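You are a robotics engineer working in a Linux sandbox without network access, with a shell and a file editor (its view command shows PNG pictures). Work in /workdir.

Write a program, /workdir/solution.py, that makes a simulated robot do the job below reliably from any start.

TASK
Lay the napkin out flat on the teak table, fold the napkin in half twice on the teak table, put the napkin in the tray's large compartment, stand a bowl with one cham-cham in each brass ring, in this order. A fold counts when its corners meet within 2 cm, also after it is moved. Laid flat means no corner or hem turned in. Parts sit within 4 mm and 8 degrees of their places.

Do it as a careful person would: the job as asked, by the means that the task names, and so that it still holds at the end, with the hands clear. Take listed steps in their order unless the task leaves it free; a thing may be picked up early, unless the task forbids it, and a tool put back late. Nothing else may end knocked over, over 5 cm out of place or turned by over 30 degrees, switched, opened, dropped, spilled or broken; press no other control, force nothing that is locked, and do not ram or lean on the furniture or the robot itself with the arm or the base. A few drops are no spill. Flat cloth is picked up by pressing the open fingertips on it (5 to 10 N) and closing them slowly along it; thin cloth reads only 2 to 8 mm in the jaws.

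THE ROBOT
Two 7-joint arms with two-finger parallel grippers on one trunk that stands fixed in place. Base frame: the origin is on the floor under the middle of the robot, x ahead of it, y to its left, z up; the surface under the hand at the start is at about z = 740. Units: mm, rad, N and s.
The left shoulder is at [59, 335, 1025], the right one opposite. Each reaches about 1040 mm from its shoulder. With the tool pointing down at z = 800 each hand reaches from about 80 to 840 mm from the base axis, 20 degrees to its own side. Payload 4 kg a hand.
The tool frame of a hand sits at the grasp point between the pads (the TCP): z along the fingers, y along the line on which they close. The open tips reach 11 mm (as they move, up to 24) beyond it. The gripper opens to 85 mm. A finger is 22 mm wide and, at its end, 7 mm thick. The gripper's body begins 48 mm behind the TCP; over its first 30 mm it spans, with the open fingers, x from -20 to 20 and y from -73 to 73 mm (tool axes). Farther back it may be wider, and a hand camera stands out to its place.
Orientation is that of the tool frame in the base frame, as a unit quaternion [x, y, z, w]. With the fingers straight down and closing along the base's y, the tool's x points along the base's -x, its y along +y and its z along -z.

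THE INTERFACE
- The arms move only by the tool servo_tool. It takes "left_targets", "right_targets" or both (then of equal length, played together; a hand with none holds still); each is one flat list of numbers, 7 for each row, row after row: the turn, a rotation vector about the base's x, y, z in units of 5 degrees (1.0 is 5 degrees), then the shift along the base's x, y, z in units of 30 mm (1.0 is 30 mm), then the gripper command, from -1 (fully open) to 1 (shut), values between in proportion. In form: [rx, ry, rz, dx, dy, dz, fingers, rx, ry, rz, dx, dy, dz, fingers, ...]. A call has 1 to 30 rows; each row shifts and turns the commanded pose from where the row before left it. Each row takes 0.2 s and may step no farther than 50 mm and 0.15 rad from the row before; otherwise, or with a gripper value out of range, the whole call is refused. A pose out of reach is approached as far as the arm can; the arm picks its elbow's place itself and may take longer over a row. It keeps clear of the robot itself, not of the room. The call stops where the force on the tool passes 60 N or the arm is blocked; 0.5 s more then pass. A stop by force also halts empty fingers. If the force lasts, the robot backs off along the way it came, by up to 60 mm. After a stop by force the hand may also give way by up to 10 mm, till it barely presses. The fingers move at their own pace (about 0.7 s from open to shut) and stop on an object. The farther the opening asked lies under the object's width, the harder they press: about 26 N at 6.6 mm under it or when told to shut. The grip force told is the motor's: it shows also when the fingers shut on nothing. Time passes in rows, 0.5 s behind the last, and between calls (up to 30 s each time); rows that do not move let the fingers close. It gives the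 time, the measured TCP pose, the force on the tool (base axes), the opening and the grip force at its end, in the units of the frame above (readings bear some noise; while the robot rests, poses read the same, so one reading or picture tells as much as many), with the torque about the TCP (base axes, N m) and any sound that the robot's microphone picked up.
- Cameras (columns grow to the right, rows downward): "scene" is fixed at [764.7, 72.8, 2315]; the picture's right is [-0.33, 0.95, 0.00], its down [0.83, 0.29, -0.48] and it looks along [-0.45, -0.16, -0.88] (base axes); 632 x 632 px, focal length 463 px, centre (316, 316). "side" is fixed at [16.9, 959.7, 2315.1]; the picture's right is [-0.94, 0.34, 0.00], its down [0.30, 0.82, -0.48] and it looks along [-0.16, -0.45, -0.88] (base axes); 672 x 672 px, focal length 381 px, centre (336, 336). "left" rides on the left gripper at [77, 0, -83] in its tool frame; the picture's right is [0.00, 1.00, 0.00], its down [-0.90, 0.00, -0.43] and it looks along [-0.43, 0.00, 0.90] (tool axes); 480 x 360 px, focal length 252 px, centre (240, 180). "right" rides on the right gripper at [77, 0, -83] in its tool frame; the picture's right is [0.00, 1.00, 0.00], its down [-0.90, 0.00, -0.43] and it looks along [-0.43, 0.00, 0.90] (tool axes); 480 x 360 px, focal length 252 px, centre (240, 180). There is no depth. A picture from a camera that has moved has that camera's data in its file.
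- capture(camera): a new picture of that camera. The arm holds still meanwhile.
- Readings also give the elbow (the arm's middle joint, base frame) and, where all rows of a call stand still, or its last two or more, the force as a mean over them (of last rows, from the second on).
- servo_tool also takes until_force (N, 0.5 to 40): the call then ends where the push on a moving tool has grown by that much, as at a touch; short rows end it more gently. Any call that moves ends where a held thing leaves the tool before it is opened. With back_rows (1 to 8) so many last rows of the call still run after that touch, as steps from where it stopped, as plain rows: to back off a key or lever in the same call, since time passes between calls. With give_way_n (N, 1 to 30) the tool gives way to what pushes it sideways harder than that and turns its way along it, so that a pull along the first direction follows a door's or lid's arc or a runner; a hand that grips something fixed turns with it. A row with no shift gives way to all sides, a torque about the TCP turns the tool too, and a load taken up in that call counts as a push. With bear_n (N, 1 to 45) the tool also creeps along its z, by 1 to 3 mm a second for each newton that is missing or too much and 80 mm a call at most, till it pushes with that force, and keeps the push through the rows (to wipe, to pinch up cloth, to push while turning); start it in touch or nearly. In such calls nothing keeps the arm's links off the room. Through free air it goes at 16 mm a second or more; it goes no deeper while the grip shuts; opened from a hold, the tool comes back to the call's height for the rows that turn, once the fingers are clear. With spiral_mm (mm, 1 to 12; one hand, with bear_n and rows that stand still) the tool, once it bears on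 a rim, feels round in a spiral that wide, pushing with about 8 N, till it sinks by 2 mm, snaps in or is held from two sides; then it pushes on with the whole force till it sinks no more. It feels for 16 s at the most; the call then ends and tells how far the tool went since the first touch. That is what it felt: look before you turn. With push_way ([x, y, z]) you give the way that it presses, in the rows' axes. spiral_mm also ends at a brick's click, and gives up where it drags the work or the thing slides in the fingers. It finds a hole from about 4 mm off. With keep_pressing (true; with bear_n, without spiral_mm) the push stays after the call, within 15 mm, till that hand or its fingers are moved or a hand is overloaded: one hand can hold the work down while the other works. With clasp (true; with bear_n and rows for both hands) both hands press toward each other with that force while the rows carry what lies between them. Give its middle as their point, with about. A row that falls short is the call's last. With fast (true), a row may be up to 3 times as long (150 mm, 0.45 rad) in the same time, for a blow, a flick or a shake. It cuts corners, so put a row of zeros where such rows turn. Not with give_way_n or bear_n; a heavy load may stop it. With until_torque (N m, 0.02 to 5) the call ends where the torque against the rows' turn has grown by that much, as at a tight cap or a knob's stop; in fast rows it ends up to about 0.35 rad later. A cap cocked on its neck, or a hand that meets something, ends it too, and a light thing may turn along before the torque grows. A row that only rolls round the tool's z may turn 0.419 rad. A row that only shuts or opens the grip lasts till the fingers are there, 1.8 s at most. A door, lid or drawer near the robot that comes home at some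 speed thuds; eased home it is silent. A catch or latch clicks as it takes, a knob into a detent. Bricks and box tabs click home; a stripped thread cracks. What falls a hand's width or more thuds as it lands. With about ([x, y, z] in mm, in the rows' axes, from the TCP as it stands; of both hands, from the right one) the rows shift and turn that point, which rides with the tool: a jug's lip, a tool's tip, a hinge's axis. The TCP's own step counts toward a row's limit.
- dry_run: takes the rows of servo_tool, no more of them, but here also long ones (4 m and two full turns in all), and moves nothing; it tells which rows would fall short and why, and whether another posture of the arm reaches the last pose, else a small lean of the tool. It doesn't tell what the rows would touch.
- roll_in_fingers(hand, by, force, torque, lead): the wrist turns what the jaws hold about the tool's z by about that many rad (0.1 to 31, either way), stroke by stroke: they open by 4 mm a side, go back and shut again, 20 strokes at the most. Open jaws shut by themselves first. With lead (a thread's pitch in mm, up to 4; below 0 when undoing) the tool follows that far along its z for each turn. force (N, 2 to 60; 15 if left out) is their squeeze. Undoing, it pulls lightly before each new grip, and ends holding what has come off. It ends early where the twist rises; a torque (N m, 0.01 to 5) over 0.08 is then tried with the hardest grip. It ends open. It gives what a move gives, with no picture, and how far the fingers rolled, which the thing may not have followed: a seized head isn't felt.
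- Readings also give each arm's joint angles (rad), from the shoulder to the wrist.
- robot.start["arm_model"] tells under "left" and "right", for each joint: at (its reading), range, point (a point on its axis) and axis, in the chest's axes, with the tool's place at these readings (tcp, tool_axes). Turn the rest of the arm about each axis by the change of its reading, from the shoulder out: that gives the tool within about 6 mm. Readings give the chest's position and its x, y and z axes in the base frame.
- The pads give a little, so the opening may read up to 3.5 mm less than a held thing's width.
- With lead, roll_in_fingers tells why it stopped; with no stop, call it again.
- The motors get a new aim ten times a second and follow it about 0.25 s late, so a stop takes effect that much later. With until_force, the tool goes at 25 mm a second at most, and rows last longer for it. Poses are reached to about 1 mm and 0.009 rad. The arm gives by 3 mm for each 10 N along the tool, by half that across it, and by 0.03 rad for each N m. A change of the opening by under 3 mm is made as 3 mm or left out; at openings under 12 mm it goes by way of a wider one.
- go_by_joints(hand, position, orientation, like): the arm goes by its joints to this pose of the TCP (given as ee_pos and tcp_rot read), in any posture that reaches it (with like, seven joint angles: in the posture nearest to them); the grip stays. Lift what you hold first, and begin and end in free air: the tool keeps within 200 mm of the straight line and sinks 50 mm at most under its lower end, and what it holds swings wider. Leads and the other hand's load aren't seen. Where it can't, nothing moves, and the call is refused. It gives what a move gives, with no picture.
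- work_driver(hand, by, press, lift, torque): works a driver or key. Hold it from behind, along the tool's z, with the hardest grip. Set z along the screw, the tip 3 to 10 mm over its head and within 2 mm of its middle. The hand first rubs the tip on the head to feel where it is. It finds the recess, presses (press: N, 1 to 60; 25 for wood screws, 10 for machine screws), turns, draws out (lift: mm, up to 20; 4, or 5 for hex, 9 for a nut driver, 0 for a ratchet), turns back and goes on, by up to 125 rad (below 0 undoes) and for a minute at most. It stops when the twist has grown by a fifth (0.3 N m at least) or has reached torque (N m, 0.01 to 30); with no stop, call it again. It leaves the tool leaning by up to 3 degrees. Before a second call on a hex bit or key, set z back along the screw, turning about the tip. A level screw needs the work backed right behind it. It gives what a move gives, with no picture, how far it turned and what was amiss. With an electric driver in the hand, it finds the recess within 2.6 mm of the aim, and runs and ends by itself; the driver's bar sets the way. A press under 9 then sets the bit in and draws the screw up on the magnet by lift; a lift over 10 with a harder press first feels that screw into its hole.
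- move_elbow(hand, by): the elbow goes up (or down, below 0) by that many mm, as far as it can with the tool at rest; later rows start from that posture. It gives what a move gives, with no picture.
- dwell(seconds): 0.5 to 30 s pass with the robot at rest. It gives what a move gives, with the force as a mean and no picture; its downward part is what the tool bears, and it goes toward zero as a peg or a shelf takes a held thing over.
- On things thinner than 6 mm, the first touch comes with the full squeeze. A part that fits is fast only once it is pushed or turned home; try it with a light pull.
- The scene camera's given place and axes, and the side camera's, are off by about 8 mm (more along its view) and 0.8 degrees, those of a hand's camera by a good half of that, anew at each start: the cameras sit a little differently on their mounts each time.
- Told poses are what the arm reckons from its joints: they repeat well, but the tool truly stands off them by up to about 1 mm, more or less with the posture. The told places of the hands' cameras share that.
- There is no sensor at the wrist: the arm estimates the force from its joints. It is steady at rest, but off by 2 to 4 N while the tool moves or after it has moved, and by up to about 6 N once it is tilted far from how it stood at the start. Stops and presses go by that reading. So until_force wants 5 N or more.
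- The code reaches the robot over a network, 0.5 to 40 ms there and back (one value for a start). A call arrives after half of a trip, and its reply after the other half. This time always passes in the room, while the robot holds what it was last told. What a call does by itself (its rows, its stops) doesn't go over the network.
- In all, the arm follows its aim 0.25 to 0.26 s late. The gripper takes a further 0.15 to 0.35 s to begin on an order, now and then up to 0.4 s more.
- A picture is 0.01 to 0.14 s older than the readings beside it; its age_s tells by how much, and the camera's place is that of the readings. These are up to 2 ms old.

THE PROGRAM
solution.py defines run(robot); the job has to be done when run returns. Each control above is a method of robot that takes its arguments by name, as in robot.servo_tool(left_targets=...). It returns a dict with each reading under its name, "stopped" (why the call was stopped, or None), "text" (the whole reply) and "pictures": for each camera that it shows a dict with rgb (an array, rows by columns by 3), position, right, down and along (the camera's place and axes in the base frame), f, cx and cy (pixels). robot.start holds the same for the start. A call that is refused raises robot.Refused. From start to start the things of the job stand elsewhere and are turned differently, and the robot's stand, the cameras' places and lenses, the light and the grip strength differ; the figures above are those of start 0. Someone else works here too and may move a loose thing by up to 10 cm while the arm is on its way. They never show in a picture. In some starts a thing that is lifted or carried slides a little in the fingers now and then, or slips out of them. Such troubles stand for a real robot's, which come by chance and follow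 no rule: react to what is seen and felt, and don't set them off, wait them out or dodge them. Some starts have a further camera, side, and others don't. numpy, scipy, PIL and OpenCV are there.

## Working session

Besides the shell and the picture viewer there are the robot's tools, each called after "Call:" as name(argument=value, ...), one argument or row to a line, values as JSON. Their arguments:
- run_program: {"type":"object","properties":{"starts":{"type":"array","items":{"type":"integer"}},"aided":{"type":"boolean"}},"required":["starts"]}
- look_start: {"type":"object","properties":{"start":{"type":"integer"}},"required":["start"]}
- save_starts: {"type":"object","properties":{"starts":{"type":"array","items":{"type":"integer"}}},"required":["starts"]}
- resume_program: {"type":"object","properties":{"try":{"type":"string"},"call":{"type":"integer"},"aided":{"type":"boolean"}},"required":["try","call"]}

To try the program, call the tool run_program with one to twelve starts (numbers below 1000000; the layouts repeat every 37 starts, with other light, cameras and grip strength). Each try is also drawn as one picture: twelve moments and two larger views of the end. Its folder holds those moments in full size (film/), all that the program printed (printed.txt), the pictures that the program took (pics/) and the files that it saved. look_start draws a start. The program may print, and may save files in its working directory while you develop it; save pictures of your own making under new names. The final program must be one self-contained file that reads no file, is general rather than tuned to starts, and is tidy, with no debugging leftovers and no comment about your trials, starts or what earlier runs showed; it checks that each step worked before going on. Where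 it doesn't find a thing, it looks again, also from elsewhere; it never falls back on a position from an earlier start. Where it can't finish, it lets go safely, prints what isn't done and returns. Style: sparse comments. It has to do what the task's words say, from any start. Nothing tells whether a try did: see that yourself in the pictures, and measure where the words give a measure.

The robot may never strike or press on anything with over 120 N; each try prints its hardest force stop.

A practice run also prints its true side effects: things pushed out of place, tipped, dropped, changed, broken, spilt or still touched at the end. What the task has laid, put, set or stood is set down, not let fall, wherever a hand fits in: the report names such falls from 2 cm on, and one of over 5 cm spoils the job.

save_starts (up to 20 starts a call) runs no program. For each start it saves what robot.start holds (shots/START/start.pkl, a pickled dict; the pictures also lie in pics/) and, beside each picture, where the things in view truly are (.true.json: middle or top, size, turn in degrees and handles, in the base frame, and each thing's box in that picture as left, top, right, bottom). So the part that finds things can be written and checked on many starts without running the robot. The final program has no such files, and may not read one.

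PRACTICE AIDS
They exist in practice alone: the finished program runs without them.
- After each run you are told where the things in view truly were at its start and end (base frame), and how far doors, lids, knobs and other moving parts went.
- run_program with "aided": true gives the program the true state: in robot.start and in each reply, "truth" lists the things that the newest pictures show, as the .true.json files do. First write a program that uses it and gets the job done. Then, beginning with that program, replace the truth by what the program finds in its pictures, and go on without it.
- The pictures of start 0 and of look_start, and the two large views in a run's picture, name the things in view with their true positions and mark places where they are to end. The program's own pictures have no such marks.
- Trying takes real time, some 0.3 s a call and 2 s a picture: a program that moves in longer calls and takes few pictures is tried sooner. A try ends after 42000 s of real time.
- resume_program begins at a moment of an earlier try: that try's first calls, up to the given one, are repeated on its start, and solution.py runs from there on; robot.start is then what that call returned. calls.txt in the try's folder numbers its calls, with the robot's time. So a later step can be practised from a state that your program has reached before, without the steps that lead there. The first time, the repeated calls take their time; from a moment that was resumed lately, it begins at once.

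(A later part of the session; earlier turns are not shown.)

```bash
cd /workdir; cat dev/p1.py
```

```text
"""Lay out and fold the napkin, put it in the tray, and serve two bowls of cham-cham."""
import contextlib
import itertools

import cv2
import numpy as np
from scipy import ndimage
from scipy.optimize import minimize
from scipy.spatial.transform import Rotation

TABLE, TABLE_SIZE = 740.0, np.array([580.0, 955.0])
NAPKIN, FIRST_STRIPE = 310.0, 31.0
TRAY_FLOOR, TRAY_RIM, TRAY_SIZE = TABLE + 4, TABLE + 18, (310.0, 210.0)
RING_TOP, RING_INNER, RING_OUTER = TABLE + 8, 36.0, 41.0
BOWL_RADIUS, BOWL_HEIGHT = 37.5, 28.0
PLATE_RADIUS, PLATE_RIM, PLATE_FLOOR = 70.0, TABLE + 16, TABLE + 5
SWEET_LENGTH, SWEET_WIDTH, SWEET_HEIGHT = 46.0, 24.0, 20.0

HANDS = ('left', 'right')
SIDE = {'left': 1, 'right': -1}
OTHER = {'left': 'right', 'right': 'left'}
SHOULDER = {hand: np.array([59.0, 335.0 * side, 1025.0]) for hand, side in SIDE.items()}
CAMERA_AT = np.array([77.0, 0.0, -83.0])
CAMERA_AXES = np.array([[0, 1, 0], [-0.9027, 0, -0.4302], [-0.4302, 0, 0.9027]])
UPPER_ARM, FOREARM, WRIST = 420.8, 314.4, 309.5
DOWN = Rotation.from_quat([0, 1, 0, 0])
OPEN = 85.0
CLEAR, CARRY = TABLE + 100, 38.0
CLOTH, LANE = TABLE + 1.4, 355.0
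FINGER, PINCH, PRESS = 22.0, 46.0, 7.5
HANGING, HALF_HANGING, QUARTER_HANGING = 256.0, 136.0, 203.0
TRIES = 4


class Trouble(Exception):
    """A step did not work out."""


def norm(v):
    return float(np.linalg.norm(v))


def unit(v):
    return np.asarray(v, float) / (norm(v) + 1e-9)


def heading(v):
    return float(np.degrees(np.arctan2(v[1], v[0])))


def way(degrees):
    return np.array([np.cos(np.radians(degrees)), np.sin(np.radians(degrees))])


def wrapped(degrees):
    return (degrees + 180) % 360 - 180


def left_of(v):
    return np.array([-v[1], v[0]])


# ---------------------------------------------------------------- pictures

def mount_offset(picture):
    """Shift (mm) and roll (rad) of a hand camera on its mount, from the edges of the open pads."""
    edges = [((11, 44, 6), (11, 44, -23.5), (0, 1, 0), 2), ((11, 49.2, -2), (11, 49.2, -23.5), (0, -1, 0), 2),
             ((11, 45, -25.5), (11, 48.2, -25.5), (0, 0, 1), 2), ((11, 43, 8.7), (11, 44, 8.7), (0, 0, 1), 0),
             ((-11, 42.5, 4), (-11, 42.5, -20), (-1, 0, 0), 0), ((7, 42.5, 11.8), (-6, 42.5, 11.8), (0, 0, 1), 0)]
    pairs, channels = [], []
    for (start, end, brighter, channel), side in itertools.product(edges, (1, -1)):
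        line = np.linspace(start, end, 8)
        pairs.append(np.stack([line + 0.5 * np.array(brighter), line - 0.5 * np.array(brighter)]) * (1, side, 1))
        channels += [channel] * 8
    points = (np.concatenate(pairs, 1) - CAMERA_AT) @ CAMERA_AXES.T
    root = np.sqrt(picture['rgb'].astype(np.float32))

    def contrast(image, guesses, enough):
        seen = points - guesses[:, None, None, :3]
        u, v = np.moveaxis(seen[..., :2] / seen[..., 2:] * picture['f'], -1, 0)
        roll = guesses[:, 3, None, None] / 200
        where = [picture['cy'] - 0.5 + v + roll * u, picture['cx'] - 0.5 + u - roll * v, np.broadcast_to(channels, u.shape)]
        level = ndimage.map_coordinates(image, where, order=1)
        return np.tanh((level[:, 0] - level[:, 1]) / enough).mean(1)

    grid = np.mgrid[-11:12, -11:12, -18:19:2, 0:1].reshape(4, -1).T.astype(float)
    likely = -0.004 * ((grid[:, :3] / (3, 3, 6)) ** 2).sum(1)
    best = grid[np.argmax(contrast(cv2.GaussianBlur(root, (0, 0), 1.5), grid, 0.5) + likely)]
    fine = cv2.GaussianBlur(root, (0, 0), 0.8)
    best = minimize(lambda guess: -contrast(fine, guess[None], 20)[0], best, method='Nelder-Mead',
                    options={'initial_simplex': np.vstack([best, best + np.eye(4)]), 'xatol': 0.03, 'fatol': 5e-5}).x
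    return best[:3] - (0, 0, 1), best[3] / 200


class Shot:
    """A picture from a hand camera, with the mount's offset taken out."""

    def __init__(self, picture, offset, past_fingers=False):
        axes = np.array([picture['right'], picture['down'], picture['along']], float)
        self.rgb = picture['rgb'].astype(np.float32)
        self.centre = np.array(picture['position']) + offset[0] @ axes
        self.axes = Rotation.from_rotvec([0, 0, offset[1]]).as_matrix() @ axes
        self.f, self.cx, self.cy = picture['f'], picture['cx'], picture['cy']
        self.past_fingers = past_fingers

    def sample(self, points):
        """The colours at these points, and which of them are in view and clear of the open fingers."""
        seen = (points - self.centre) @ self.axes.T
        u, v = np.moveaxis(seen[..., :2] / np.maximum(seen[..., 2:], 1) * self.f, -1, 0)
        inside = (abs(u) < self.cx - 2) & (abs(v) < self.cy - 2)
        clear = (v < 25 + 0.5 * np.maximum(abs(u) - 135, 0)) | ((abs(u) < 64) & (v < 130)) | self.past_fingers
        colours = cv2.remap(self.rgb, (u + self.cx - 0.5).astype(np.float32), (v + self.cy - 0.5).astype(np.float32),
                            cv2.INTER_CUBIC)
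        return np.maximum(colours, 0), inside & clear


class Plan:
    """The level z seen from straight above, put together from shots. Rows run along x, columns along y."""

    def __init__(self, shots, z, centre, half, scale):
        size = np.broadcast_to(2 * np.asarray(half) / scale, 2).astype(int)
        self.shots, self.scale, self.origin = shots, scale, np.asarray(centre[:2], float) - half
        self.xy = self.origin + scale * np.moveaxis(np.mgrid[:size[0], :size[1]], 0, -1)
        points = np.dstack([self.xy, np.full(size, z)])
        self.rgb, best = np.zeros((*size, 3), np.float32), np.zeros(size)
        for shot in shots:
            colours, clear = shot.sample(points)
            shared = clear & (best > 0)
            pale = shared & np.all([rgb.min(-1) > 0.5 * rgb.max(-1) + 10 for rgb in (colours, self.rgb)], 0)
            shared = pale if pale.sum() * scale ** 2 > 6000 else shared
            if shared.sum() > 500:
                colours *= np.median((self.rgb[shared] + 4) / (colours[shared] + 4), 0)
            steepness = clear * (shot.centre[2] - z) / np.linalg.norm(points - shot.centre, axis=-1)
            self.rgb[steepness > best] = colours[steepness > best]
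            best = np.maximum(best, steepness)
        self.seen = best > 0
        level = np.log(self.blur(self.rgb, 1.0) + 4)
        self.red, self.yellow, self.light = level[..., 0] - level[..., 1], level[..., 1] - level[..., 2], level[..., 1]
        self.woody = np.minimum(self.red, self.yellow)
        self.teal = self.seen & (self.red < -0.3)
        self.cream = np.clip((self.yellow - self.red) / 0.2, 0, 1.2) * (self.red < 0.36) * ~self.teal
        self.brass = self.seen * np.clip((self.yellow - np.maximum(self.red, 0) - 0.1) / 0.3, 0, 1)

    def blur(self, image, mm):
        return cv2.GaussianBlur(image.astype(np.float32), (0, 0), mm / self.scale)

    def disc(self, mm):
        width = 2 * max(1, round(mm / self.scale)) + 1
        return cv2.getStructuringElement(cv2.MORPH_ELLIPSE, (width, width))

    def shape(self, mask, operation, mm):
        return cv2.morphologyEx(mask.astype(np.uint8), operation, self.disc(mm)) > 0

    def within(self, centre, radius):
        return np.linalg.norm(self.xy - centre, axis=-1) < radius

    def at(self, image, points):
        index = (np.asarray(points) - self.origin) / self.scale
        return ndimage.map_coordinates(image.astype(np.float32), np.moveaxis(index, -1, 0), order=1)

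    def peaks(self, score, least, apart):
        found, score = [], score.copy()
        while score.max() > least:
            index = np.unravel_index(np.argmax(score), score.shape)
            found.append(self.xy[index])
            score[self.within(self.xy[index], apart)] = least
        return found

    def ovals(self, length, width, headings=(0,), fill=None):
        """For each heading and centre, how well an oval with these half axes runs along edges and encloses the fill."""
        root = self.blur(np.sqrt(self.rgb), max(0.8, 0.7 * self.scale))
        gx, gy = (np.gradient(root, axis=axis) for axis in (0, 1))
        gain = self.shape(self.seen, cv2.MORPH_ERODE, 3 * self.scale) / ((gx ** 2 + gy ** 2).sum(-1) + 0.25)
        edges = ((gx + 1j * gy) ** 2).sum(-1) * gain
        reach = int(length / self.scale) + 6
        grid = self.scale * np.moveaxis(np.mgrid[-reach:reach + 1, -reach:reach + 1], 0, -1)
        scores = []
        for along in map(way, headings):
            level = np.linalg.norm(grid @ np.array([along / length, left_of(along) / width]).T, axis=-1)
            normal = np.gradient(level, axis=0) + 1j * np.gradient(level, axis=1) + 1e-9
            outside = (level - 1) / abs(normal)
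            band = np.exp(-0.5 * outside ** 2)
            turn = band * (normal / abs(normal)) ** 2 / band.sum()
            scores.append(correlate(edges.real, turn.real) + correlate(edges.imag, turn.imag))
            if fill is not None:
                inner, outer = outside < 0, (outside > 0) & (outside < 5)
                scores[-1] += correlate(fill, inner / inner.sum() - outer / outer.sum())
        return np.array(scores)

    def stripe(self, point, across):
        """The middle of the napkin's stripe that runs past a point, or the point itself where none shows."""
        offsets = np.arange(-28, 28, 0.25)
        band = point + offsets[:, None, None] * across + np.outer(np.arange(-9, 10), left_of(across))
        profile = np.median(self.at(self.red - self.yellow, band), 1)
        profile = (ndimage.gaussian_filter1d(profile, 10) - ndimage.gaussian_filter1d(profile, 32)) * (abs(offsets) < 20)
        return point + offsets[np.argmax(profile)] * across * (profile.max() > 0.015)

    def share(self, mask, radius):
        """For each centre, the share of a disc that the mask covers."""
        return correlate(mask & self.seen, self.disc(radius) / self.disc(radius).sum())


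def correlate(image, kernel):
    return cv2.filter2D(image.astype(np.float32), -1, kernel, borderType=cv2.BORDER_CONSTANT)


def largest(mask, weight=None):
    labels, count = ndimage.label(mask)
    if not count:
        return mask
    return labels == 1 + np.argmax(ndimage.sum(mask if weight is None else weight, labels, range(1, count + 1)))


def find_table(plan):
    """Lower and upper corner of the teak top: the box of its size that holds the most light wood."""
    wood = plan.seen & (plan.woody > 0.2)
    if wood.sum() * plan.scale ** 2 < 40000:
        return None
    wood &= plan.light > np.percentile(plan.light[wood], 70) - 0.65
    wood &= plan.woody > 0.5 * np.median(plan.woody[wood])
    score = ndimage.uniform_filter(wood - 0.3 * plan.seen, np.round(TABLE_SIZE / plan.scale).astype(int), mode='constant')
    return plan.xy[score > score.max() - 0.001].mean(0) + np.outer((-0.5, 0.5), TABLE_SIZE)


def find_tray(plan, allowed):
    """Lower and upper corner of the tray's rim. Its floor may be white with glare, so the walls have to do."""
    walls = plan.shape(plan.seen & allowed & (plan.red < -0.25), cv2.MORPH_OPEN, 1.5)
    tray = walls & largest(plan.shape(walls, cv2.MORPH_DILATE, 9))
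    if not tray.any() or abs(np.ptp(plan.xy[tray], axis=0) - TRAY_SIZE).max() > 18:
        return None
    return np.array([plan.xy[tray].min(0), plan.xy[tray].max(0)])


def find_rings(plan):
    reach = int((RING_OUTER + 6) / plan.scale)
    radius = plan.scale * np.hypot(*np.mgrid[-reach:reach + 1, -reach:reach + 1])
    ring = (radius > RING_INNER) & (radius < RING_OUTER)
    around = (abs(radius - RING_INNER + 3) < 2) | (abs(radius - RING_OUTER - 3) < 2)
    score = correlate(plan.blur(plan.brass, 0.8), ring / ring.sum() - around / around.sum())
    return plan.peaks(score, 0.25, 2 * RING_OUTER)


def find_dishes(plan, radius, allowed=True):
    """Centres of round grey or white dishes, the clearest first. An empty ring in glare is none."""
    grey = plan.share((plan.red < 0.3) & ~plan.teal & (plan.light > 3), radius - 4)
    around = plan.share(plan.brass > 0.5, 45) - 0.44 * plan.share(plan.brass > 0.5, 30)
    wood, sweet = plan.share(plan.red > 0.3, radius + 25), plan.share(plan.cream > 0.5, 18)
    return [centre for centre in plan.peaks(plan.ovals(radius, radius)[0] * (grey > 0.4) * allowed, 0.4, 1.7 * radius)
            if plan.at(grey, [centre]) > 0.6 and plan.at((around < 0.1) | (wood > 0.3) | (sweet > 0.3), [centre])]


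def find_sweets(plan, allowed=True):
    """Centre and heading of each cham-cham, the clearest first."""
    headings = np.arange(0, 180, 6)
    scores = plan.ovals(SWEET_LENGTH / 2, SWEET_WIDTH / 2, headings, plan.cream)
    best = scores.max(0) * (plan.share(plan.cream > 0.4, 8) > 0.7) * allowed
    return [(centre, headings[np.argmax([plan.at(score, [centre])[0] for score in scores])])
            for centre in plan.peaks(best, 0.85, SWEET_WIDTH - 2)]


class Corner:
    """A tip of the napkin's outline: its place, the ways its two edges leave it, and how like a true corner it is."""

    def __init__(self, index, place, ahead, back):
        self.index, self.place, self.ahead, self.back = index, place, ahead, back
        self.inward = unit(left_of(ahead) - left_of(back))
        self.angle = float(np.degrees(np.arccos(np.clip(ahead @ back, -1, 1))))
        self.square = self.pattern = 0.0

    @property
    def clean(self):
        return self.square > 0.7 and self.pattern > 0.64

    @property
    def likeness(self):
        return self.square + max(self.pattern, 0)


class Cloth:
    """The napkin as it lies in a plan."""

    def __init__(self, plan, allowed):
        self.plan = plan
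        pale = plan.seen & allowed & (plan.red > -0.2) & (plan.light > 2.6)
        pink = plan.red - plan.yellow
        stripes = pale & (pink > 0.03) & (plan.woody < 0.35)
        weight = pale & (plan.red > -0.05) & (pink > -0.3)
        pink = np.maximum(pink - plan.blur(pink * weight, 9) / (plan.blur(weight, 9) + 1e-3), 0) * weight
        stripes &= plan.blur(pink, 1.3) > 0.09
        core = largest(plan.shape(pale & (plan.woody < 0.3), cv2.MORPH_OPEN, 4), stripes)
        if (core & stripes).sum() * plan.scale ** 2 < 300:
            raise Trouble('the napkin is not in view')
        around = plan.shape(stripes & core, cv2.MORPH_DILATE, 5)
        white = np.median(plan.woody[around])
        self.mask = self.grow(around & (plan.woody < white + 0.07) & (plan.red > white - 0.1), ~pale, white)
        self.pink = plan.blur(np.minimum(pink, 0.14) * self.mask, 1.5)
        self.area = self.mask.sum() * plan.scale ** 2
        self.centre = plan.xy[self.mask].mean(0)
        self.whole = not (plan.shape(self.mask, cv2.MORPH_DILATE, 4) & ~np.pad(plan.seen[1:-1, 1:-1], 1)).any()
        self.outline = self.trace()
        self.corners = self.find_corners()

    def grow(self, seeds, barred, white):
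        """Floods from the stripes and from plain wood and tray, so that glare beside the cloth is left out."""
        plan = self.plan
        plain = (plan.woody > white + 0.23) | (plan.red < white - 0.2)
        markers = np.where(barred | plan.shape(plain, cv2.MORPH_ERODE, 2), 1, 2 * seeds)
        relief = np.dstack([250 * plan.woody + 60, 70 * np.log(plan.blur(plan.rgb[..., 2], 1) + 4) - 150, 0 * plan.woody])
        flooded = cv2.watershed(np.clip(relief, 0, 255).astype(np.uint8), markers.astype(np.int32))
        mask = plan.blur(np.select([flooded == 2, flooded < 0], [1, 0.5]), 1.2) > 0.5
        return ndimage.binary_fill_holes(largest(plan.shape(mask, cv2.MORPH_OPEN, 2), seeds))

    def trace(self):
        """The outline, counterclockwise, a point for each millimetre."""
        contour = max(cv2.findContours(self.mask.astype(np.uint8), cv2.RETR_EXTERNAL, cv2.CHAIN_APPROX_NONE)[0], key=len)
        points = self.plan.origin + self.plan.scale * contour[:, 0, ::-1]
        if cv2.contourArea(points.astype(np.float32), oriented=True) < 0:
            points = points[::-1]
        points = ndimage.gaussian_filter1d(points, 1.0, axis=0, mode='wrap')
        run = np.r_[0, np.cumsum(np.linalg.norm(np.diff(points, axis=0), axis=1))]
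        return np.column_stack([np.interp(np.arange(0, run[-1]), run, column) for column in points.T])

    def find_corners(self):
        outline = self.outline
        ahead, back = np.roll(outline, -14, 0) - outline, np.roll(outline, 14, 0) - outline
        inner = np.degrees(np.arctan2(back[:, 1], back[:, 0]) - np.arctan2(ahead[:, 1], ahead[:, 0])) % 360
        tips = list(np.flatnonzero((inner < 140) & (inner == ndimage.minimum_filter1d(inner, 25, mode='wrap'))))
        for farthest in np.argmax(outline @ way(np.arange(45, 360, 90)), 0):
            if all(norm(outline[farthest] - outline[tip]) > 40 for tip in tips):
                tips.append(farthest)
        corners = []
        for index in tips:
            arms = [np.take(outline, index + sign * np.arange(5, 26), 0, mode='wrap') for sign in (1, -1)]
            ways = [unit(arm[10:].mean(0) - arm[:11].mean(0)) for arm in arms]
            normals = np.array([left_of(w) for w in ways])
            place = np.linalg.lstsq(normals, [n @ arm.mean(0) for n, arm in zip(normals, arms)], rcond=None)[0]
            corner = Corner(index, place if norm(place - outline[index]) < 7 else outline[index], *ways)
            self.judge(corner)
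            corners.append(corner)
        return corners

    def judge(self, corner):
        """Compares the outline with a right angle, and the stripes with those of a true corner."""
        sides = np.array([way(heading(corner.inward) + turn) for turn in (-45, 45)])
        grid = np.moveaxis(np.mgrid[-13:28:2, -13:28:2], 0, -1)
        cloth, quadrant = self.plan.at(self.mask, corner.place + grid @ sides), (grid > 0).all(-1)
        weight = np.exp(-np.linalg.norm(grid, axis=-1) / 15)
        corner.square = 1 - (weight * abs(cloth - quadrant)).sum() / (weight * quadrant).sum()
        sides = np.array([way(heading(corner.inward) + turn * np.clip(corner.angle, 76, 104)) for turn in (-0.5, 0.5)])
        grid = np.moveaxis(np.mgrid[4:52:2, 4:52:2], 0, -1)
        seen = (self.plan.at(self.pink, corner.place + grid @ sides) + 1e-6 * grid[..., 0]).ravel()
        corner.pattern = max(np.corrcoef(seen, np.exp(-0.5 * ((grid - stripes) / 4) ** 2).sum(-1).ravel())[0, 1]
                             for stripes in itertools.product(FIRST_STRIPE + np.array([-4, -1, 2, 5]), repeat=2))

    def quadrangle(self):
        """The corners near right, far right, far left and near left, by lines fitted to the sides."""
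        box = cv2.boxPoints(cv2.minAreaRect(self.outline.astype(np.float32)))
        if cv2.contourArea(box, oriented=True) < 0:
            box = box[::-1]
        box = np.roll(box, -np.argmax((np.roll(box, -1, 0) - box)[:, 0] / np.linalg.norm(np.roll(box, -1, 0) - box, axis=1)), 0)
        sides = np.roll(box, -1, 0) - box
        gaps = np.array([(self.outline - start) @ left_of(unit(side)) for start, side in zip(box, sides)])
        lines = []
        for k in range(4):
            points = self.outline[np.argmin(gaps, 0) == k]
            line = cv2.fitLine(points.astype(np.float32), cv2.DIST_HUBER, 0, 0.01, 0.01).ravel()
            lines.append((left_of(line[:2]), left_of(line[:2]) @ line[2:]))
        return np.array([np.linalg.lstsq([lines[k - 1][0], lines[k][0]], [lines[k - 1][1], lines[k][1]], rcond=None)[0]
                         for k in range(4)])

    def measures(self, short, long, spare):
        """Whether the napkin fills a rectangle of this size and stands out by no more than so much."""
        sides = np.sort(cv2.minAreaRect(self.outline.astype(np.float32))[1]) - (short, long)
        return self.whole and sides.min() > -10 and sides.max() < spare and self.area > 0.92 * short * long

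    def halved(self):
        return self.measures(NAPKIN / 2, NAPKIN, 21)

    def quartered(self):
        return self.measures(NAPKIN / 2, NAPKIN / 2, 30)

    def square(self):
        """For the twice folded napkin: its corners from its old centre along the second crease and on, and the way of that crease."""
        corners = self.quadrangle()
        corners = np.roll(corners, -np.argmax([unit(corners[k - 3] - corners[k])[0] for k in range(4)]), 0)
        return corners, unit(corners[1:3].sum(0) - corners[::3].sum(0))

    def shortfall(self):
        """How far the layers below stand out beyond the top layer's free corner, which its crossing stripes give away."""
        corners, crease = self.square()
        sides = np.array([crease, left_of(crease)])
        crossings = corners[2] + np.moveaxis(np.mgrid[-66:-12, -72:-12], 0, -1).reshape(-1, 2) @ sides
        guesses = []
        for turn in range(-15, 10, 3):
            ways = way(heading(crease) + turn + np.array([0, 90])).T
            arms = [self.plan.at(self.pink, crossings[:, None] + np.outer(np.arange(-50, 24, 2), w)).mean(1) for w in ways]
            score = arms[0] * arms[1]
            guesses.append((score.max(), *(crossings[np.argmax(score)] + FIRST_STRIPE * ways.sum(0))))
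        beyond = (self.outline - max(guesses)[1:]) @ sides.T
        return norm([np.max(beyond[abs(beyond[:, 1 - k]) < 28, k], initial=0) for k in (0, 1)])

    def skew(self):
        corners = self.quadrangle()
        return heading(corners[1:3].sum(0) - corners[::3].sum(0))

    def tucked(self):
        """The side on which a far corner of the spread napkin is turned in, if any."""
        gaps = [np.linalg.norm(self.outline - corner, axis=1).min() for corner in self.quadrangle()[1:3]]
        if self.area > 0.98 * NAPKIN ** 2 and 11 < max(gaps) < 30:
            return 'right' if gaps[0] > gaps[1] else 'left'

    def lies_flat(self):
        tips = [min(self.corners, key=lambda tip: norm(tip.place - corner)) for corner in self.quadrangle()]
        sides = np.array([norm(tips[k].place - tips[k - 1].place) for k in range(4)])
        diagonals = [norm(tips[k].place - tips[k + 2].place) for k in range(2)]
        return (self.whole and self.area > 0.98 * NAPKIN ** 2 and abs(sides - NAPKIN - 1).max() < 15
                and np.ptp(diagonals) < 26 and all(tip.square > 0.68 and tip.pattern > 0.55 for tip in tips))
```

```bash
cd /workdir; cat dev/p2.py; cat dev/tail.py dev/x24.py dev/x26.py
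```

```text
# ---------------------------------------------------------------- arms

def pose(xy, z, yaw, width, lean=(0, 0)):
    """Place of the fingertips, turn about the vertical, lean of the fingers toward x and y (degrees), and opening."""
    return np.array([xy[0], xy[1], z, yaw, lean[0], lean[1], width], float)


def changed(p, shift=(0, 0), z=None, width=None):
    return pose(p[:2] + shift, p[2] if z is None else z, p[3], p[6] if width is None else width, p[4:6])


def tool_frame(p):
    turn = Rotation.from_rotvec(np.radians([p[5], -p[4], 0])) * Rotation.from_euler('z', p[3], degrees=True) * DOWN
    beyond = np.sqrt(57 ** 2 - (p[6] / 2 - 6.3) ** 2) - 32.7
    return p[:3] - beyond * turn.apply([0, 0, 1]), turn


def posture(hand, p):
    """Joint angles for a pose with the elbow up, or None where the pose is out of easy reach."""
    tcp, turn = tool_frame(p)
    fingers = turn.apply([0, 0, 1])
    wrist = tcp - WRIST * fingers - SHOULDER[hand]
    span = norm(wrist)
    if not 265 < span < 716:
        return None
    upper = np.arccos(wrist[2] / span) - np.arccos((UPPER_ARM ** 2 + span ** 2 - FOREARM ** 2) / (2 * UPPER_ARM * span))
    elbow = np.arccos((span ** 2 - UPPER_ARM ** 2 - FOREARM ** 2) / (2 * UPPER_ARM * FOREARM))
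    bend = np.arccos(np.clip(np.append(np.sin(upper + elbow) * unit(wrist[:2]), np.cos(upper + elbow)) @ fingers, -1, 1))
    if bend > np.radians(107):
        return None
    swing, roll = SIDE[hand] * np.radians([heading(wrist), p[3] - heading(wrist)])
    return np.array([-swing, upper, 0, elbow, 0, bend, np.pi - roll])


def reaches(hand, p):
    return posture(hand, p) is not None


def leaned(hand, p, along=None, most=66):
    """The pose with the least extra lean that brings it into reach."""
    along = unit(p[:2] - SHOULDER[hand][:2]) if along is None else along
    for lean in sorted(range(-most, most + 1, 2), key=abs):
        tried = pose(p, p[2], p[3], p[6], p[4:6] + lean * along)
        if reaches(hand, tried):
            return tried
    raise Trouble(f'a place is out of the {hand} hand\'s reach')


def yaws(hand, xy, yaw, period):
    """All turns of that kind that the wrist can take at this place."""
    outward = heading(np.asarray(xy[:2]) - SHOULDER[hand][:2])
    return [turn for turn in yaw % period + np.arange(-720, 720, period) if 12 < SIDE[hand] * (turn - outward) < 348]


def nearest(values, to):
    return min(values, key=lambda value: norm(value - to))


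def view(hand, at, distance, yaw):
    """An open hand whose camera has this point in the clear part of its picture, as steeply as the arm allows."""
    outward = unit(at[:2] - SHOULDER[hand][:2])
    for lean in sorted(range(-30, 67, 3), key=abs):
        p = pose((0, 0), 0, yaw, OPEN, lean * outward - 10 * way(yaw))
        tcp, turn = tool_frame(p)
        p[:3] = at - turn.apply(CAMERA_AT + distance * np.array([-0.174, 0, 0.985])) - tcp
        if reaches(hand, p):
            return p
    raise Trouble(f'the {hand} camera cannot get a place into view')


def aside(hand):
    return leaned(hand, pose((300, 620 * SIDE[hand]), 1030, 100 * SIDE[hand], OPEN))


def foremost(p):
    """How far ahead the hand's camera, fingers or wrist come."""
    tcp, turn = tool_frame(p)
    return tcp[0] + max(turn.apply([CAMERA_AT, (0, 45, 0), (0, -45, 0), (0, 0, -150), (0, 0, -WRIST)])[:, 0] + (32, 20, 20, 55, 55))


def gap_between(first, second):
    """Room between two upright hands, each taken as discs for its wrist, camera and knuckles."""
    radii = np.array([54, 42, 25, 25])
    discs = [p[:2] + np.array([(0, 0), -77 * way(p[3]), 38 * way(p[3] + 90), 38 * way(p[3] - 90)]) for p in (first, second)]
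    return (np.linalg.norm(discs[0][:, None] - discs[1], axis=-1) - radii - radii[:, None]).min()


class Arms:
    """Both arms, moved through poses. A leg maps hands to poses; it may also give a step (mm) and a least count of rows."""

    def __init__(self, robot):
        self.robot, self.reading = robot, dict(robot.start)
        self.offsets = {hand: mount_offset(robot.start['pictures'][hand]) for hand in HANDS}
        self.pose = {hand: self.measured(hand, OPEN) for hand in HANDS}
        self.drift, self.wall = {}, np.inf

    def measured(self, hand, width):
        turn, tcp = Rotation.from_quat(self.reading[hand + '_tcp_rot']), np.array(self.reading[hand + '_ee_pos'])
        fingers = turn.apply([0, 0, 1])
        p = pose((0, 0), 0, 0, width, np.degrees(np.arccos(np.clip(-fingers[2], -1, 1))) * unit(fingers[:2]))
        origin, unturned = tool_frame(p)
        yaw = np.degrees((turn * unturned.inv()).as_rotvec() @ -fingers)
        rough = heading(tcp - WRIST * fingers - SHOULDER[hand])
        rough += SIDE[hand] * (180 - np.degrees(self.reading[hand + '_joint angles'][6]))
        p[:4] = *(tcp - origin), yaw + 360 * round((rough - yaw) / 360)
        return p

    def width(self, hand):
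        return self.reading[hand + '_grip_width']

    def force(self, hand):
        return np.array(self.reading[hand + '_ft_force'])

    def look(self, hand, past_fingers=False):
        return Shot(self.robot.capture(camera=hand)['pictures'][hand], self.offsets[hand], past_fingers)

    def move(self, *legs, rest=0):
        hands = [hand for hand in HANDS if any(hand in leg for leg in legs)]
        path = [{hand: self.pose[hand] for hand in hands}]
        for leg in legs:
            start = path[-1]
            change = {hand: leg.get(hand, start[hand]) - start[hand] for hand in hands}
            shift = max(norm(tool_frame(start[hand] + change[hand])[0] - tool_frame(start[hand])[0]) for hand in hands)
            turn = max(abs(change[hand][3]) + norm(change[hand][4:6]) for hand in hands)
            count = int(np.ceil(max(leg.get('rows', 1), shift / leg.get('step', 43), turn / 8.4)))
            path += [{hand: start[hand] + change[hand] * (k + 1) / count for hand in hands} for k in range(count)]
        if any(foremost(p) > max(self.wall, foremost(path[0][hand])) for poses in path for hand, p in poses.items()):
            raise Trouble('a hand would come too near the wall')
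        path += path[-1:] * rest
        for first in range(0, len(path) - 1, 30):
            self.play(path[first:first + 31])
        self.drift.update({hand: 0.7 * (self.reading[hand + '_ee_pos'] - tool_frame(p)[0]).clip(-5, 5)
                           for hand, p in path[-1].items() if rest and p[2] > CLOTH + 20})

    def play(self, path):
        rows = {}
        for hand in path[0]:
            frames = [tool_frame(poses[hand]) for poses in path]
            frames[0] = frames[0][0] + self.drift.pop(hand, 0), frames[0][1]
            rows[hand + '_targets'] = [
                float(value) for (here, turn), (there, new_turn), poses in zip(frames, frames[1:], path[1:])
                for value in (*(new_turn * turn.inv()).as_rotvec(degrees=True) / 5, *(there - here) / 30,
                              np.clip(1 - 2 * poses[hand][6] / OPEN, -1, 1))]
        self.follow(path[-1], self.robot.servo_tool, **rows)

    def follow(self, targets, control, **arguments):
        try:
            self.reading.update(control(**arguments))
        except self.robot.Refused as refusal:
            raise Trouble(f'a move was refused: {refusal}') from None
        short = any(norm(tool_frame(p)[0] - self.reading[hand + '_ee_pos']) > 12 for hand, p in targets.items())
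        if short or self.reading['stopped'] or 'out of reach' in self.reading['text']:
            self.pose.update({hand: self.measured(hand, p[6]) for hand, p in targets.items()})
            raise Trouble(self.reading['stopped'] or 'a hand fell short')
        self.pose.update(targets)

    def route(self, start, targets):
        """Legs along straight lines, leaning where the way leaves easy reach."""
        count = 1 + int(max(norm(p[:3] - start[hand][:3]) for hand, p in targets.items()) / 130)
        return [{hand: leaned(hand, start[hand] + (p - start[hand]) * (k + 1) / count) for hand, p in targets.items()}
                for k in range(count)]

    def travel(self, targets):
        """Takes empty hands over all that is on the table. A hand with no target steps aside."""
        targets = {hand: targets.get(hand, aside(hand)) for hand in HANDS}

        def high(poses):
            return {hand: leaned(hand, changed(p, z=max(p[2], CLEAR))) for hand, p in poses.items()}

        if min(p[2] for p in self.pose.values()) < CLEAR - 1:
            self.move(high(self.pose))
        above = high(targets)
        try:
            self.move(*self.route(self.pose, above), rest=1)
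            astray = [hand for hand in HANDS if abs(self.reading[hand + '_joint angles'][2]) > 1.5]
        except Trouble:
            astray = sorted(HANDS, key=lambda hand: SIDE[hand] * (self.pose[hand][1] - above[hand][1]))
        for hand in astray:
            tcp, turn = tool_frame(above[hand])
            self.drift.pop(hand, None)
            self.follow({hand: above[hand]}, self.robot.go_by_joints, hand=hand, position=tcp.tolist(),
                        orientation=turn.as_quat().tolist(), like=posture(hand, above[hand]).tolist())
        if astray or min(p[2] for p in targets.values()) < CLEAR:
            self.move(targets, rest=2)


# ======== practice only
import os, pickle, time, traceback, functools
np.set_printoptions(precision=1, suppress=True, linewidth=200)
LOG = open('log.txt', 'w', buffering=1)
RUN, START = int(os.path.basename(os.getcwd()).split('_')[0]), int(os.getcwd().split('start')[-1].split('_')[0])
D = dict(n=0, depth=0, calls=0, truth={}, step='', t=0, scene=None)
def log(*a): print(' ' * D['depth'] + ' '.join(str(x) for x in a), file=LOG)
def meet(q):
    q = np.array(q); return [round(norm(q[i] - q[j])) for i, j in ((0, 1), (1, 2), (2, 3), (3, 0), (0, 2), (1, 3))]
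class Proxy:
    def __init__(s, r): s.r = r; s.start = r.start; s.Refused = r.Refused
    def __getattr__(s, name):
        def call(**kw):
            D['calls'] += 1; rep = getattr(s.r, name)(**kw); D['t'] = rep.get('time', D['t'])
            if name == 'capture':
                h = kw['camera']; f = f"cap_{D['n']:03d}_{h}_{D['step']}.pkl"; D['n'] += 1
                pickle.dump(dict(D['arms'].reading, **rep, offsets=D['arms'].offsets), open(f, 'wb'))
                for t in rep.get('truth', []): D['truth'][t['name']] = [u for u in rep['truth'] if u['name'] == t['name']]
                log(f"#{D['calls']}", f)
            else:
                hs = [h for h in HANDS if h + '_targets' in kw or kw.get('hand') == h]
                odd = [l[:200] for l in rep['text'].split('\n') if 'out of reach' in l or 'sound' in l or 'heard' in l]
                log(f"#{D['calls']}", name[:5], rep['time'], *(f"{h[0]} {np.array(rep[h + '_ee_pos'])} F{np.array(rep[h + '_ft_force'])} w{rep[h + '_grip_width']}/{rep[h + '_grip_force']}" for h in hs), rep['stopped'] or '', odd or '')
            return rep
        return call
def traced(cls, *names):
    for name in names:
        def wrap(f, name=name):
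            @functools.wraps(f)
            def g(s, *a, **k):
                if name in ('spread', 'toss', 'fold_first', 'fold_second', 'stow', 'smooth', 'serve') and D['scene']:
                    save = dict(offsets=D['arms'].offsets, pose=D['arms'].pose, **{x: getattr(D['scene'], x) for x in ('table', 'tray', 'plate', 'bowls', 'napkin')})
                    pickle.dump(save, open(f"state_{D['calls']}_{name}.pkl", 'wb'))
                log('>', name, *[x for x in a if isinstance(x, (str, int, float, dict, np.ndarray)) and 'Corner' not in str(x)]); D['depth'] += 1; old = D['step']; D['step'] = name
                try: r = f(s, *a, **k)
                except Trouble as e: log('TROUBLE', e); D['last'] = name + '!'; raise
                finally: D['depth'] -= 1; D['step'] = old
                T = D['truth']
                if name == 'look_at_napkin':
                    log('= cloth', r.centre, 'area %.3f' % (r.area / NAPKIN ** 2), r.whole, 'flat', r.lies_flat(), 'rect', np.sort(cv2.minAreaRect(r.outline.astype('f'))[1]), 'quad', r.quadrangle().round().astype(int).tolist(), [(k.place.round().astype(int).tolist(), round(float(k.square), 2), round(float(k.pattern), 2)) for k in r.corners])
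                    if 'napkin' in T: t = T['napkin'][0]; log('= TRUE', np.array(t['own_corners']).astype(int).tolist(), t['lies_open'], t['top_z'], 'meet', meet(t['own_corners']))
                    D['looks'] = D.get('looks', 0) + 1
                    pickle.dump(dict(rgb=r.plan.rgb.astype('u1'), origin=r.plan.origin, outline=r.outline, corners=[(k.place, k.square, k.pattern) for k in r.corners], truth=T.get('napkin'), after=D.get('last', '') + D.get('tag', '')), open(f"cloth_{D['looks']:02d}.pkl", 'wb'))
                elif name == 'survey':
                    log('= table', s.table.ravel(), 'tray', s.tray.ravel(), 'plate', s.plate, 'bowls', *s.bowls, 'napkin', s.napkin)
                    log('= TRUE', {n: [t['centre'][:2] for t in T.get(n, [])] for n in ('teal tray', 'sweets plate', 'steel katori bowl')})
                elif name == 'find_bowl': log('= bowl', s.scene.bowls[a[1]], r, 'rings', *s.rings, 'TRUE', [t['centre'] for t in T.get('steel katori bowl', [])])
                elif r is not None and name != 'lay_flat': log('=', r)
                if name in ('spread', 'pull_apart', 'toss', 'fold_first', 'fold_second', 'stow', 'smooth'): D['last'] = name + (' '.join(map(str, a[1:])) if name == 'spread' else '')
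                return r
            return g
        setattr(cls, name, wrap(getattr(cls, name)))
traced(Scene, 'survey', 'look_at_napkin')
traced(Server, 'find_bowl', 'find_loose_sweet', 'fill', 'move_bowl', 'find_places', 'stand', 'serve', 'push_plate', 'put_back')
traced(Folder, 'centred', 'pinch', 'pull_apart', 'spread', 'toss', 'let_go', 'fold_first', 'fold_second', 'stow', 'smooth')
_arms, _scene = Arms.__init__, Scene.__init__
def _a(s, robot): D['arms'] = s; _arms(s, robot)
def _s(s, arms): D['scene'] = s; _scene(s, arms)
Arms.__init__, Scene.__init__ = _a, _s
_run = run
def run(robot):
    t = time.time()
    try: globals().get('trial', _run)(Proxy(robot))
    except Exception as e: log(traceback.format_exc()); print('EXC', repr(e))
    log('real', round(time.time() - t))
def truth(robot, what, origin=(0, 0, 0)):
    rep = robot.r.capture(camera='scene'); D['calls'] += 1
    t = [t for t in rep.get('truth', []) if t['name'] == 'napkin']
    if t: log('RESULT', what, (np.array(t[0]['own_corners']) - origin).round().astype(int).tolist(), [D['arms'].width(h) for h in HANDS])
def hook(robot):
    def fold(s, grips, moves, centre, least=1.0):
        s.pinch(grips, least=least); s.folded, s.scene.napkin = True, centre
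        if len(grips) == 1:
            h, = grips; log('GRIP', h, grips[h], 'start', moves[0][3][h], 'end', moves[0][-1][h])
            s.arms.move(*moves[0][:3]); truth(robot, 'chang', s.arms.pose[h][:3]); moves = [moves[0][3:], moves[1]]
        for legs in moves: s.arms.move(*legs)
    Folder.fold = fold
    _sf = Cloth.shortfall
    def shortfall(s):
        r = _sf(s); log('= short %.1f' % r); return r
    Cloth.shortfall = shortfall
def trial(robot):
    global TRIES
    TRIES = 1; hook(robot)
    if 'STATES' in globals():
        scene, f = resumed(robot); f.lay_flat = scene.look_at_napkin; f.fold_and_stow(); return
    _a = Folder.attempt
    def attempt(s, step, cloth):
        D['acts'] = D.get('acts', 0) + 1
        if D['acts'] > 7 and step.__name__ == 'open_up': raise Trouble('enough')
        return _a(s, step, cloth)
    Folder.attempt = attempt
    _fs = Folder.fold_and_stow
    def fs(s):
        for k in range(3):
            try: return _fs(s)
            except Trouble as t:
                if D.get('acts'): raise
                recover(s, t)
    Folder.fold_and_stow = fs
    Server.serve = lambda s: None
    _run(robot)
def true_corners(robot):
    rep = robot.r.capture(camera='scene'); D['calls'] += 1
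    t = [t for t in rep.get('truth', []) if t['name'] == 'napkin']
    return np.array(t[0]['own_corners'], float) if t else np.full((4, 3), 0.0)
def told(robot, what, u, origin=None):
    K = true_corners(robot)[D['order']]; m = K[1:3, :2].mean(0) if origin is None else origin
    log('RESULT', what, 'max', max(meet(K)), 'u', ((K[:, :2] - m) @ u).round(), 'v', ((K[:, :2] - m) @ left_of(u)).round(), 'z', (K[:, 2] - 740).round(), 'w', [D['arms'].width(h) for h in HANDS])
    return K
def fold_second_many(self, cloth):
    robot = self.arms.robot
    near_right, far_right, far_left, near_left = cloth.quadrangle()
    out, edge = left_of(unit(near_right + far_right - far_left - near_left)), (near_right + near_left) / 2
    def plan(hand, grip, spot, bearing, brush, pitch=42, roll=0, lateral=0):
        ahead, end = way(bearing), np.array([self.front + 190 + bearing, self.scene.tray[1, 1] + 78])
        hold = Hold({hand: pose(spot + 60 * out, 0, grip[3], 0, grip[4:6] - pitch * out)})
        lift, hold.may_lean = hold.at(hold.centre, QUARTER_HANGING + 28, step=20), -ahead
        hold = hold.but(turn=bearing + lateral + 90 - heading(out))
        level = Hold(hold.grips, -ahead)
        hold.grips[hand] = hold.grips[hand] - (0, 0, 0, 0, *(roll * ahead), 0)
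        moves = self.folding(lift, hold, end, ahead, QUARTER_HANGING, brush)
        start = moves[0][3][hand]
        if not (all(self.scene.free(xy, 12) for xy in np.linspace(end, start[:2] - 15 * ahead, 20)) and foremost(start) < self.arms.wall): raise Trouble('no')
        return moves, start, end, ahead, level
    options = []
    for hand, lean, bearing, brush in itertools.product(HANDS, (45, 39, 33), (-142, -125, -108, -90), (200, 160, 120, 80)):
        with contextlib.suppress(Trouble):
            spot = edge + (8 + 4 * self.misses + FINGER / 2 * np.cos(np.radians(lean))) * out
            grip = self.grip(hand, spot, heading(out) + 180 * SIDE[hand], PINCH, lean * out)
            moves, start, end, ahead, level = plan(hand, grip, spot, bearing, brush)
            options.append((0.008 * norm(start[4:6]) ** 2 - 0.1 * brush - 2.5 * grip[4:6] @ out + 0.03 * bearing, hand, grip, spot, bearing, brush))
    if not options: raise Trouble('the napkin is out of reach')
    _, hand, grip, spot, bearing, brush = min(options, key=lambda option: option[0])
    log('GRIP', hand, grip, bearing, brush)
    self.hover({hand: grip})
    self.pinch({hand: self.centred(hand, grip)}, least=1.45); self.folded = True
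    variants = [dict(brush=60), dict(roll=40), dict(lateral=-15), dict(pitch=54), dict(pitch=30)]
    k = START % 5; variants = variants[k:] + variants[:k]
    if START % 2: variants = variants[::-1]
    back = None
    for n, var in enumerate([{}] + variants + [{}]):
        try: moves, start, end, ahead, level = plan(hand, grip, spot, bearing, **dict(dict(brush=brush), **var))
        except Trouble: log('skip', var); continue
        self.scene.napkin = end - 105 * ahead
        self.arms.move(*(back or moves[0][:1]), *moves[0][1:3])
        name = f"{n}:" + (''.join(f'{a}{b}' for a, b in var.items()) or 'base')
        u = way(bearing + 135); p = self.arms.pose[hand]
        K = true_corners(robot)[D['order']] - p[:3]; nrm = -way(bearing + var.get('lateral', 0))
        log('HANG', name, 'lean', p[4:6], 'side', (K[:, :2] @ -left_of(nrm)).round(), 'normal', (K[:, :2] @ nrm).round(), 'z', K[:, 2].round())
        self.arms.move(*moves[0][3:], rest=1)
        told(robot, name, u, self.arms.pose[hand][:2])
        back = [dict(level.at(end - a * ahead, h), step=24) for a, h in ((45, 30), (70, 70), (105, 115), (140, 160), (170, 231))]
    self.arms.move(*moves[1])
_trial = trial
def trial(robot):
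    _ff = Folder.fold_first
    def ff(s, cloth):
        K = true_corners(robot); q = cloth.quadrangle()
        D['order'] = [int(np.argmin(np.linalg.norm(K[:, :2] - q[i], axis=1))) for i in (2, 3, 0, 1)]; log('ORDER', D['order'])
        return _ff(s, cloth)
    ff.__name__ = 'fold_first'; Folder.fold_first = ff
    Folder.fold_second = fold_second_many; traced(Folder, 'fold_second')
    _fs = Folder.fold_and_stow
    def fs(s):
        try: _fs(s)
        except Trouble as t:
            if not s.folded: raise
            recover(s, t)
        if D['t'] < 330:
            log('RECOVERY'); D['acts'] = 3; s.lay_flat(); log('RECOVERED')
    Folder.fold_and_stow = fs
    _trial(robot)
```

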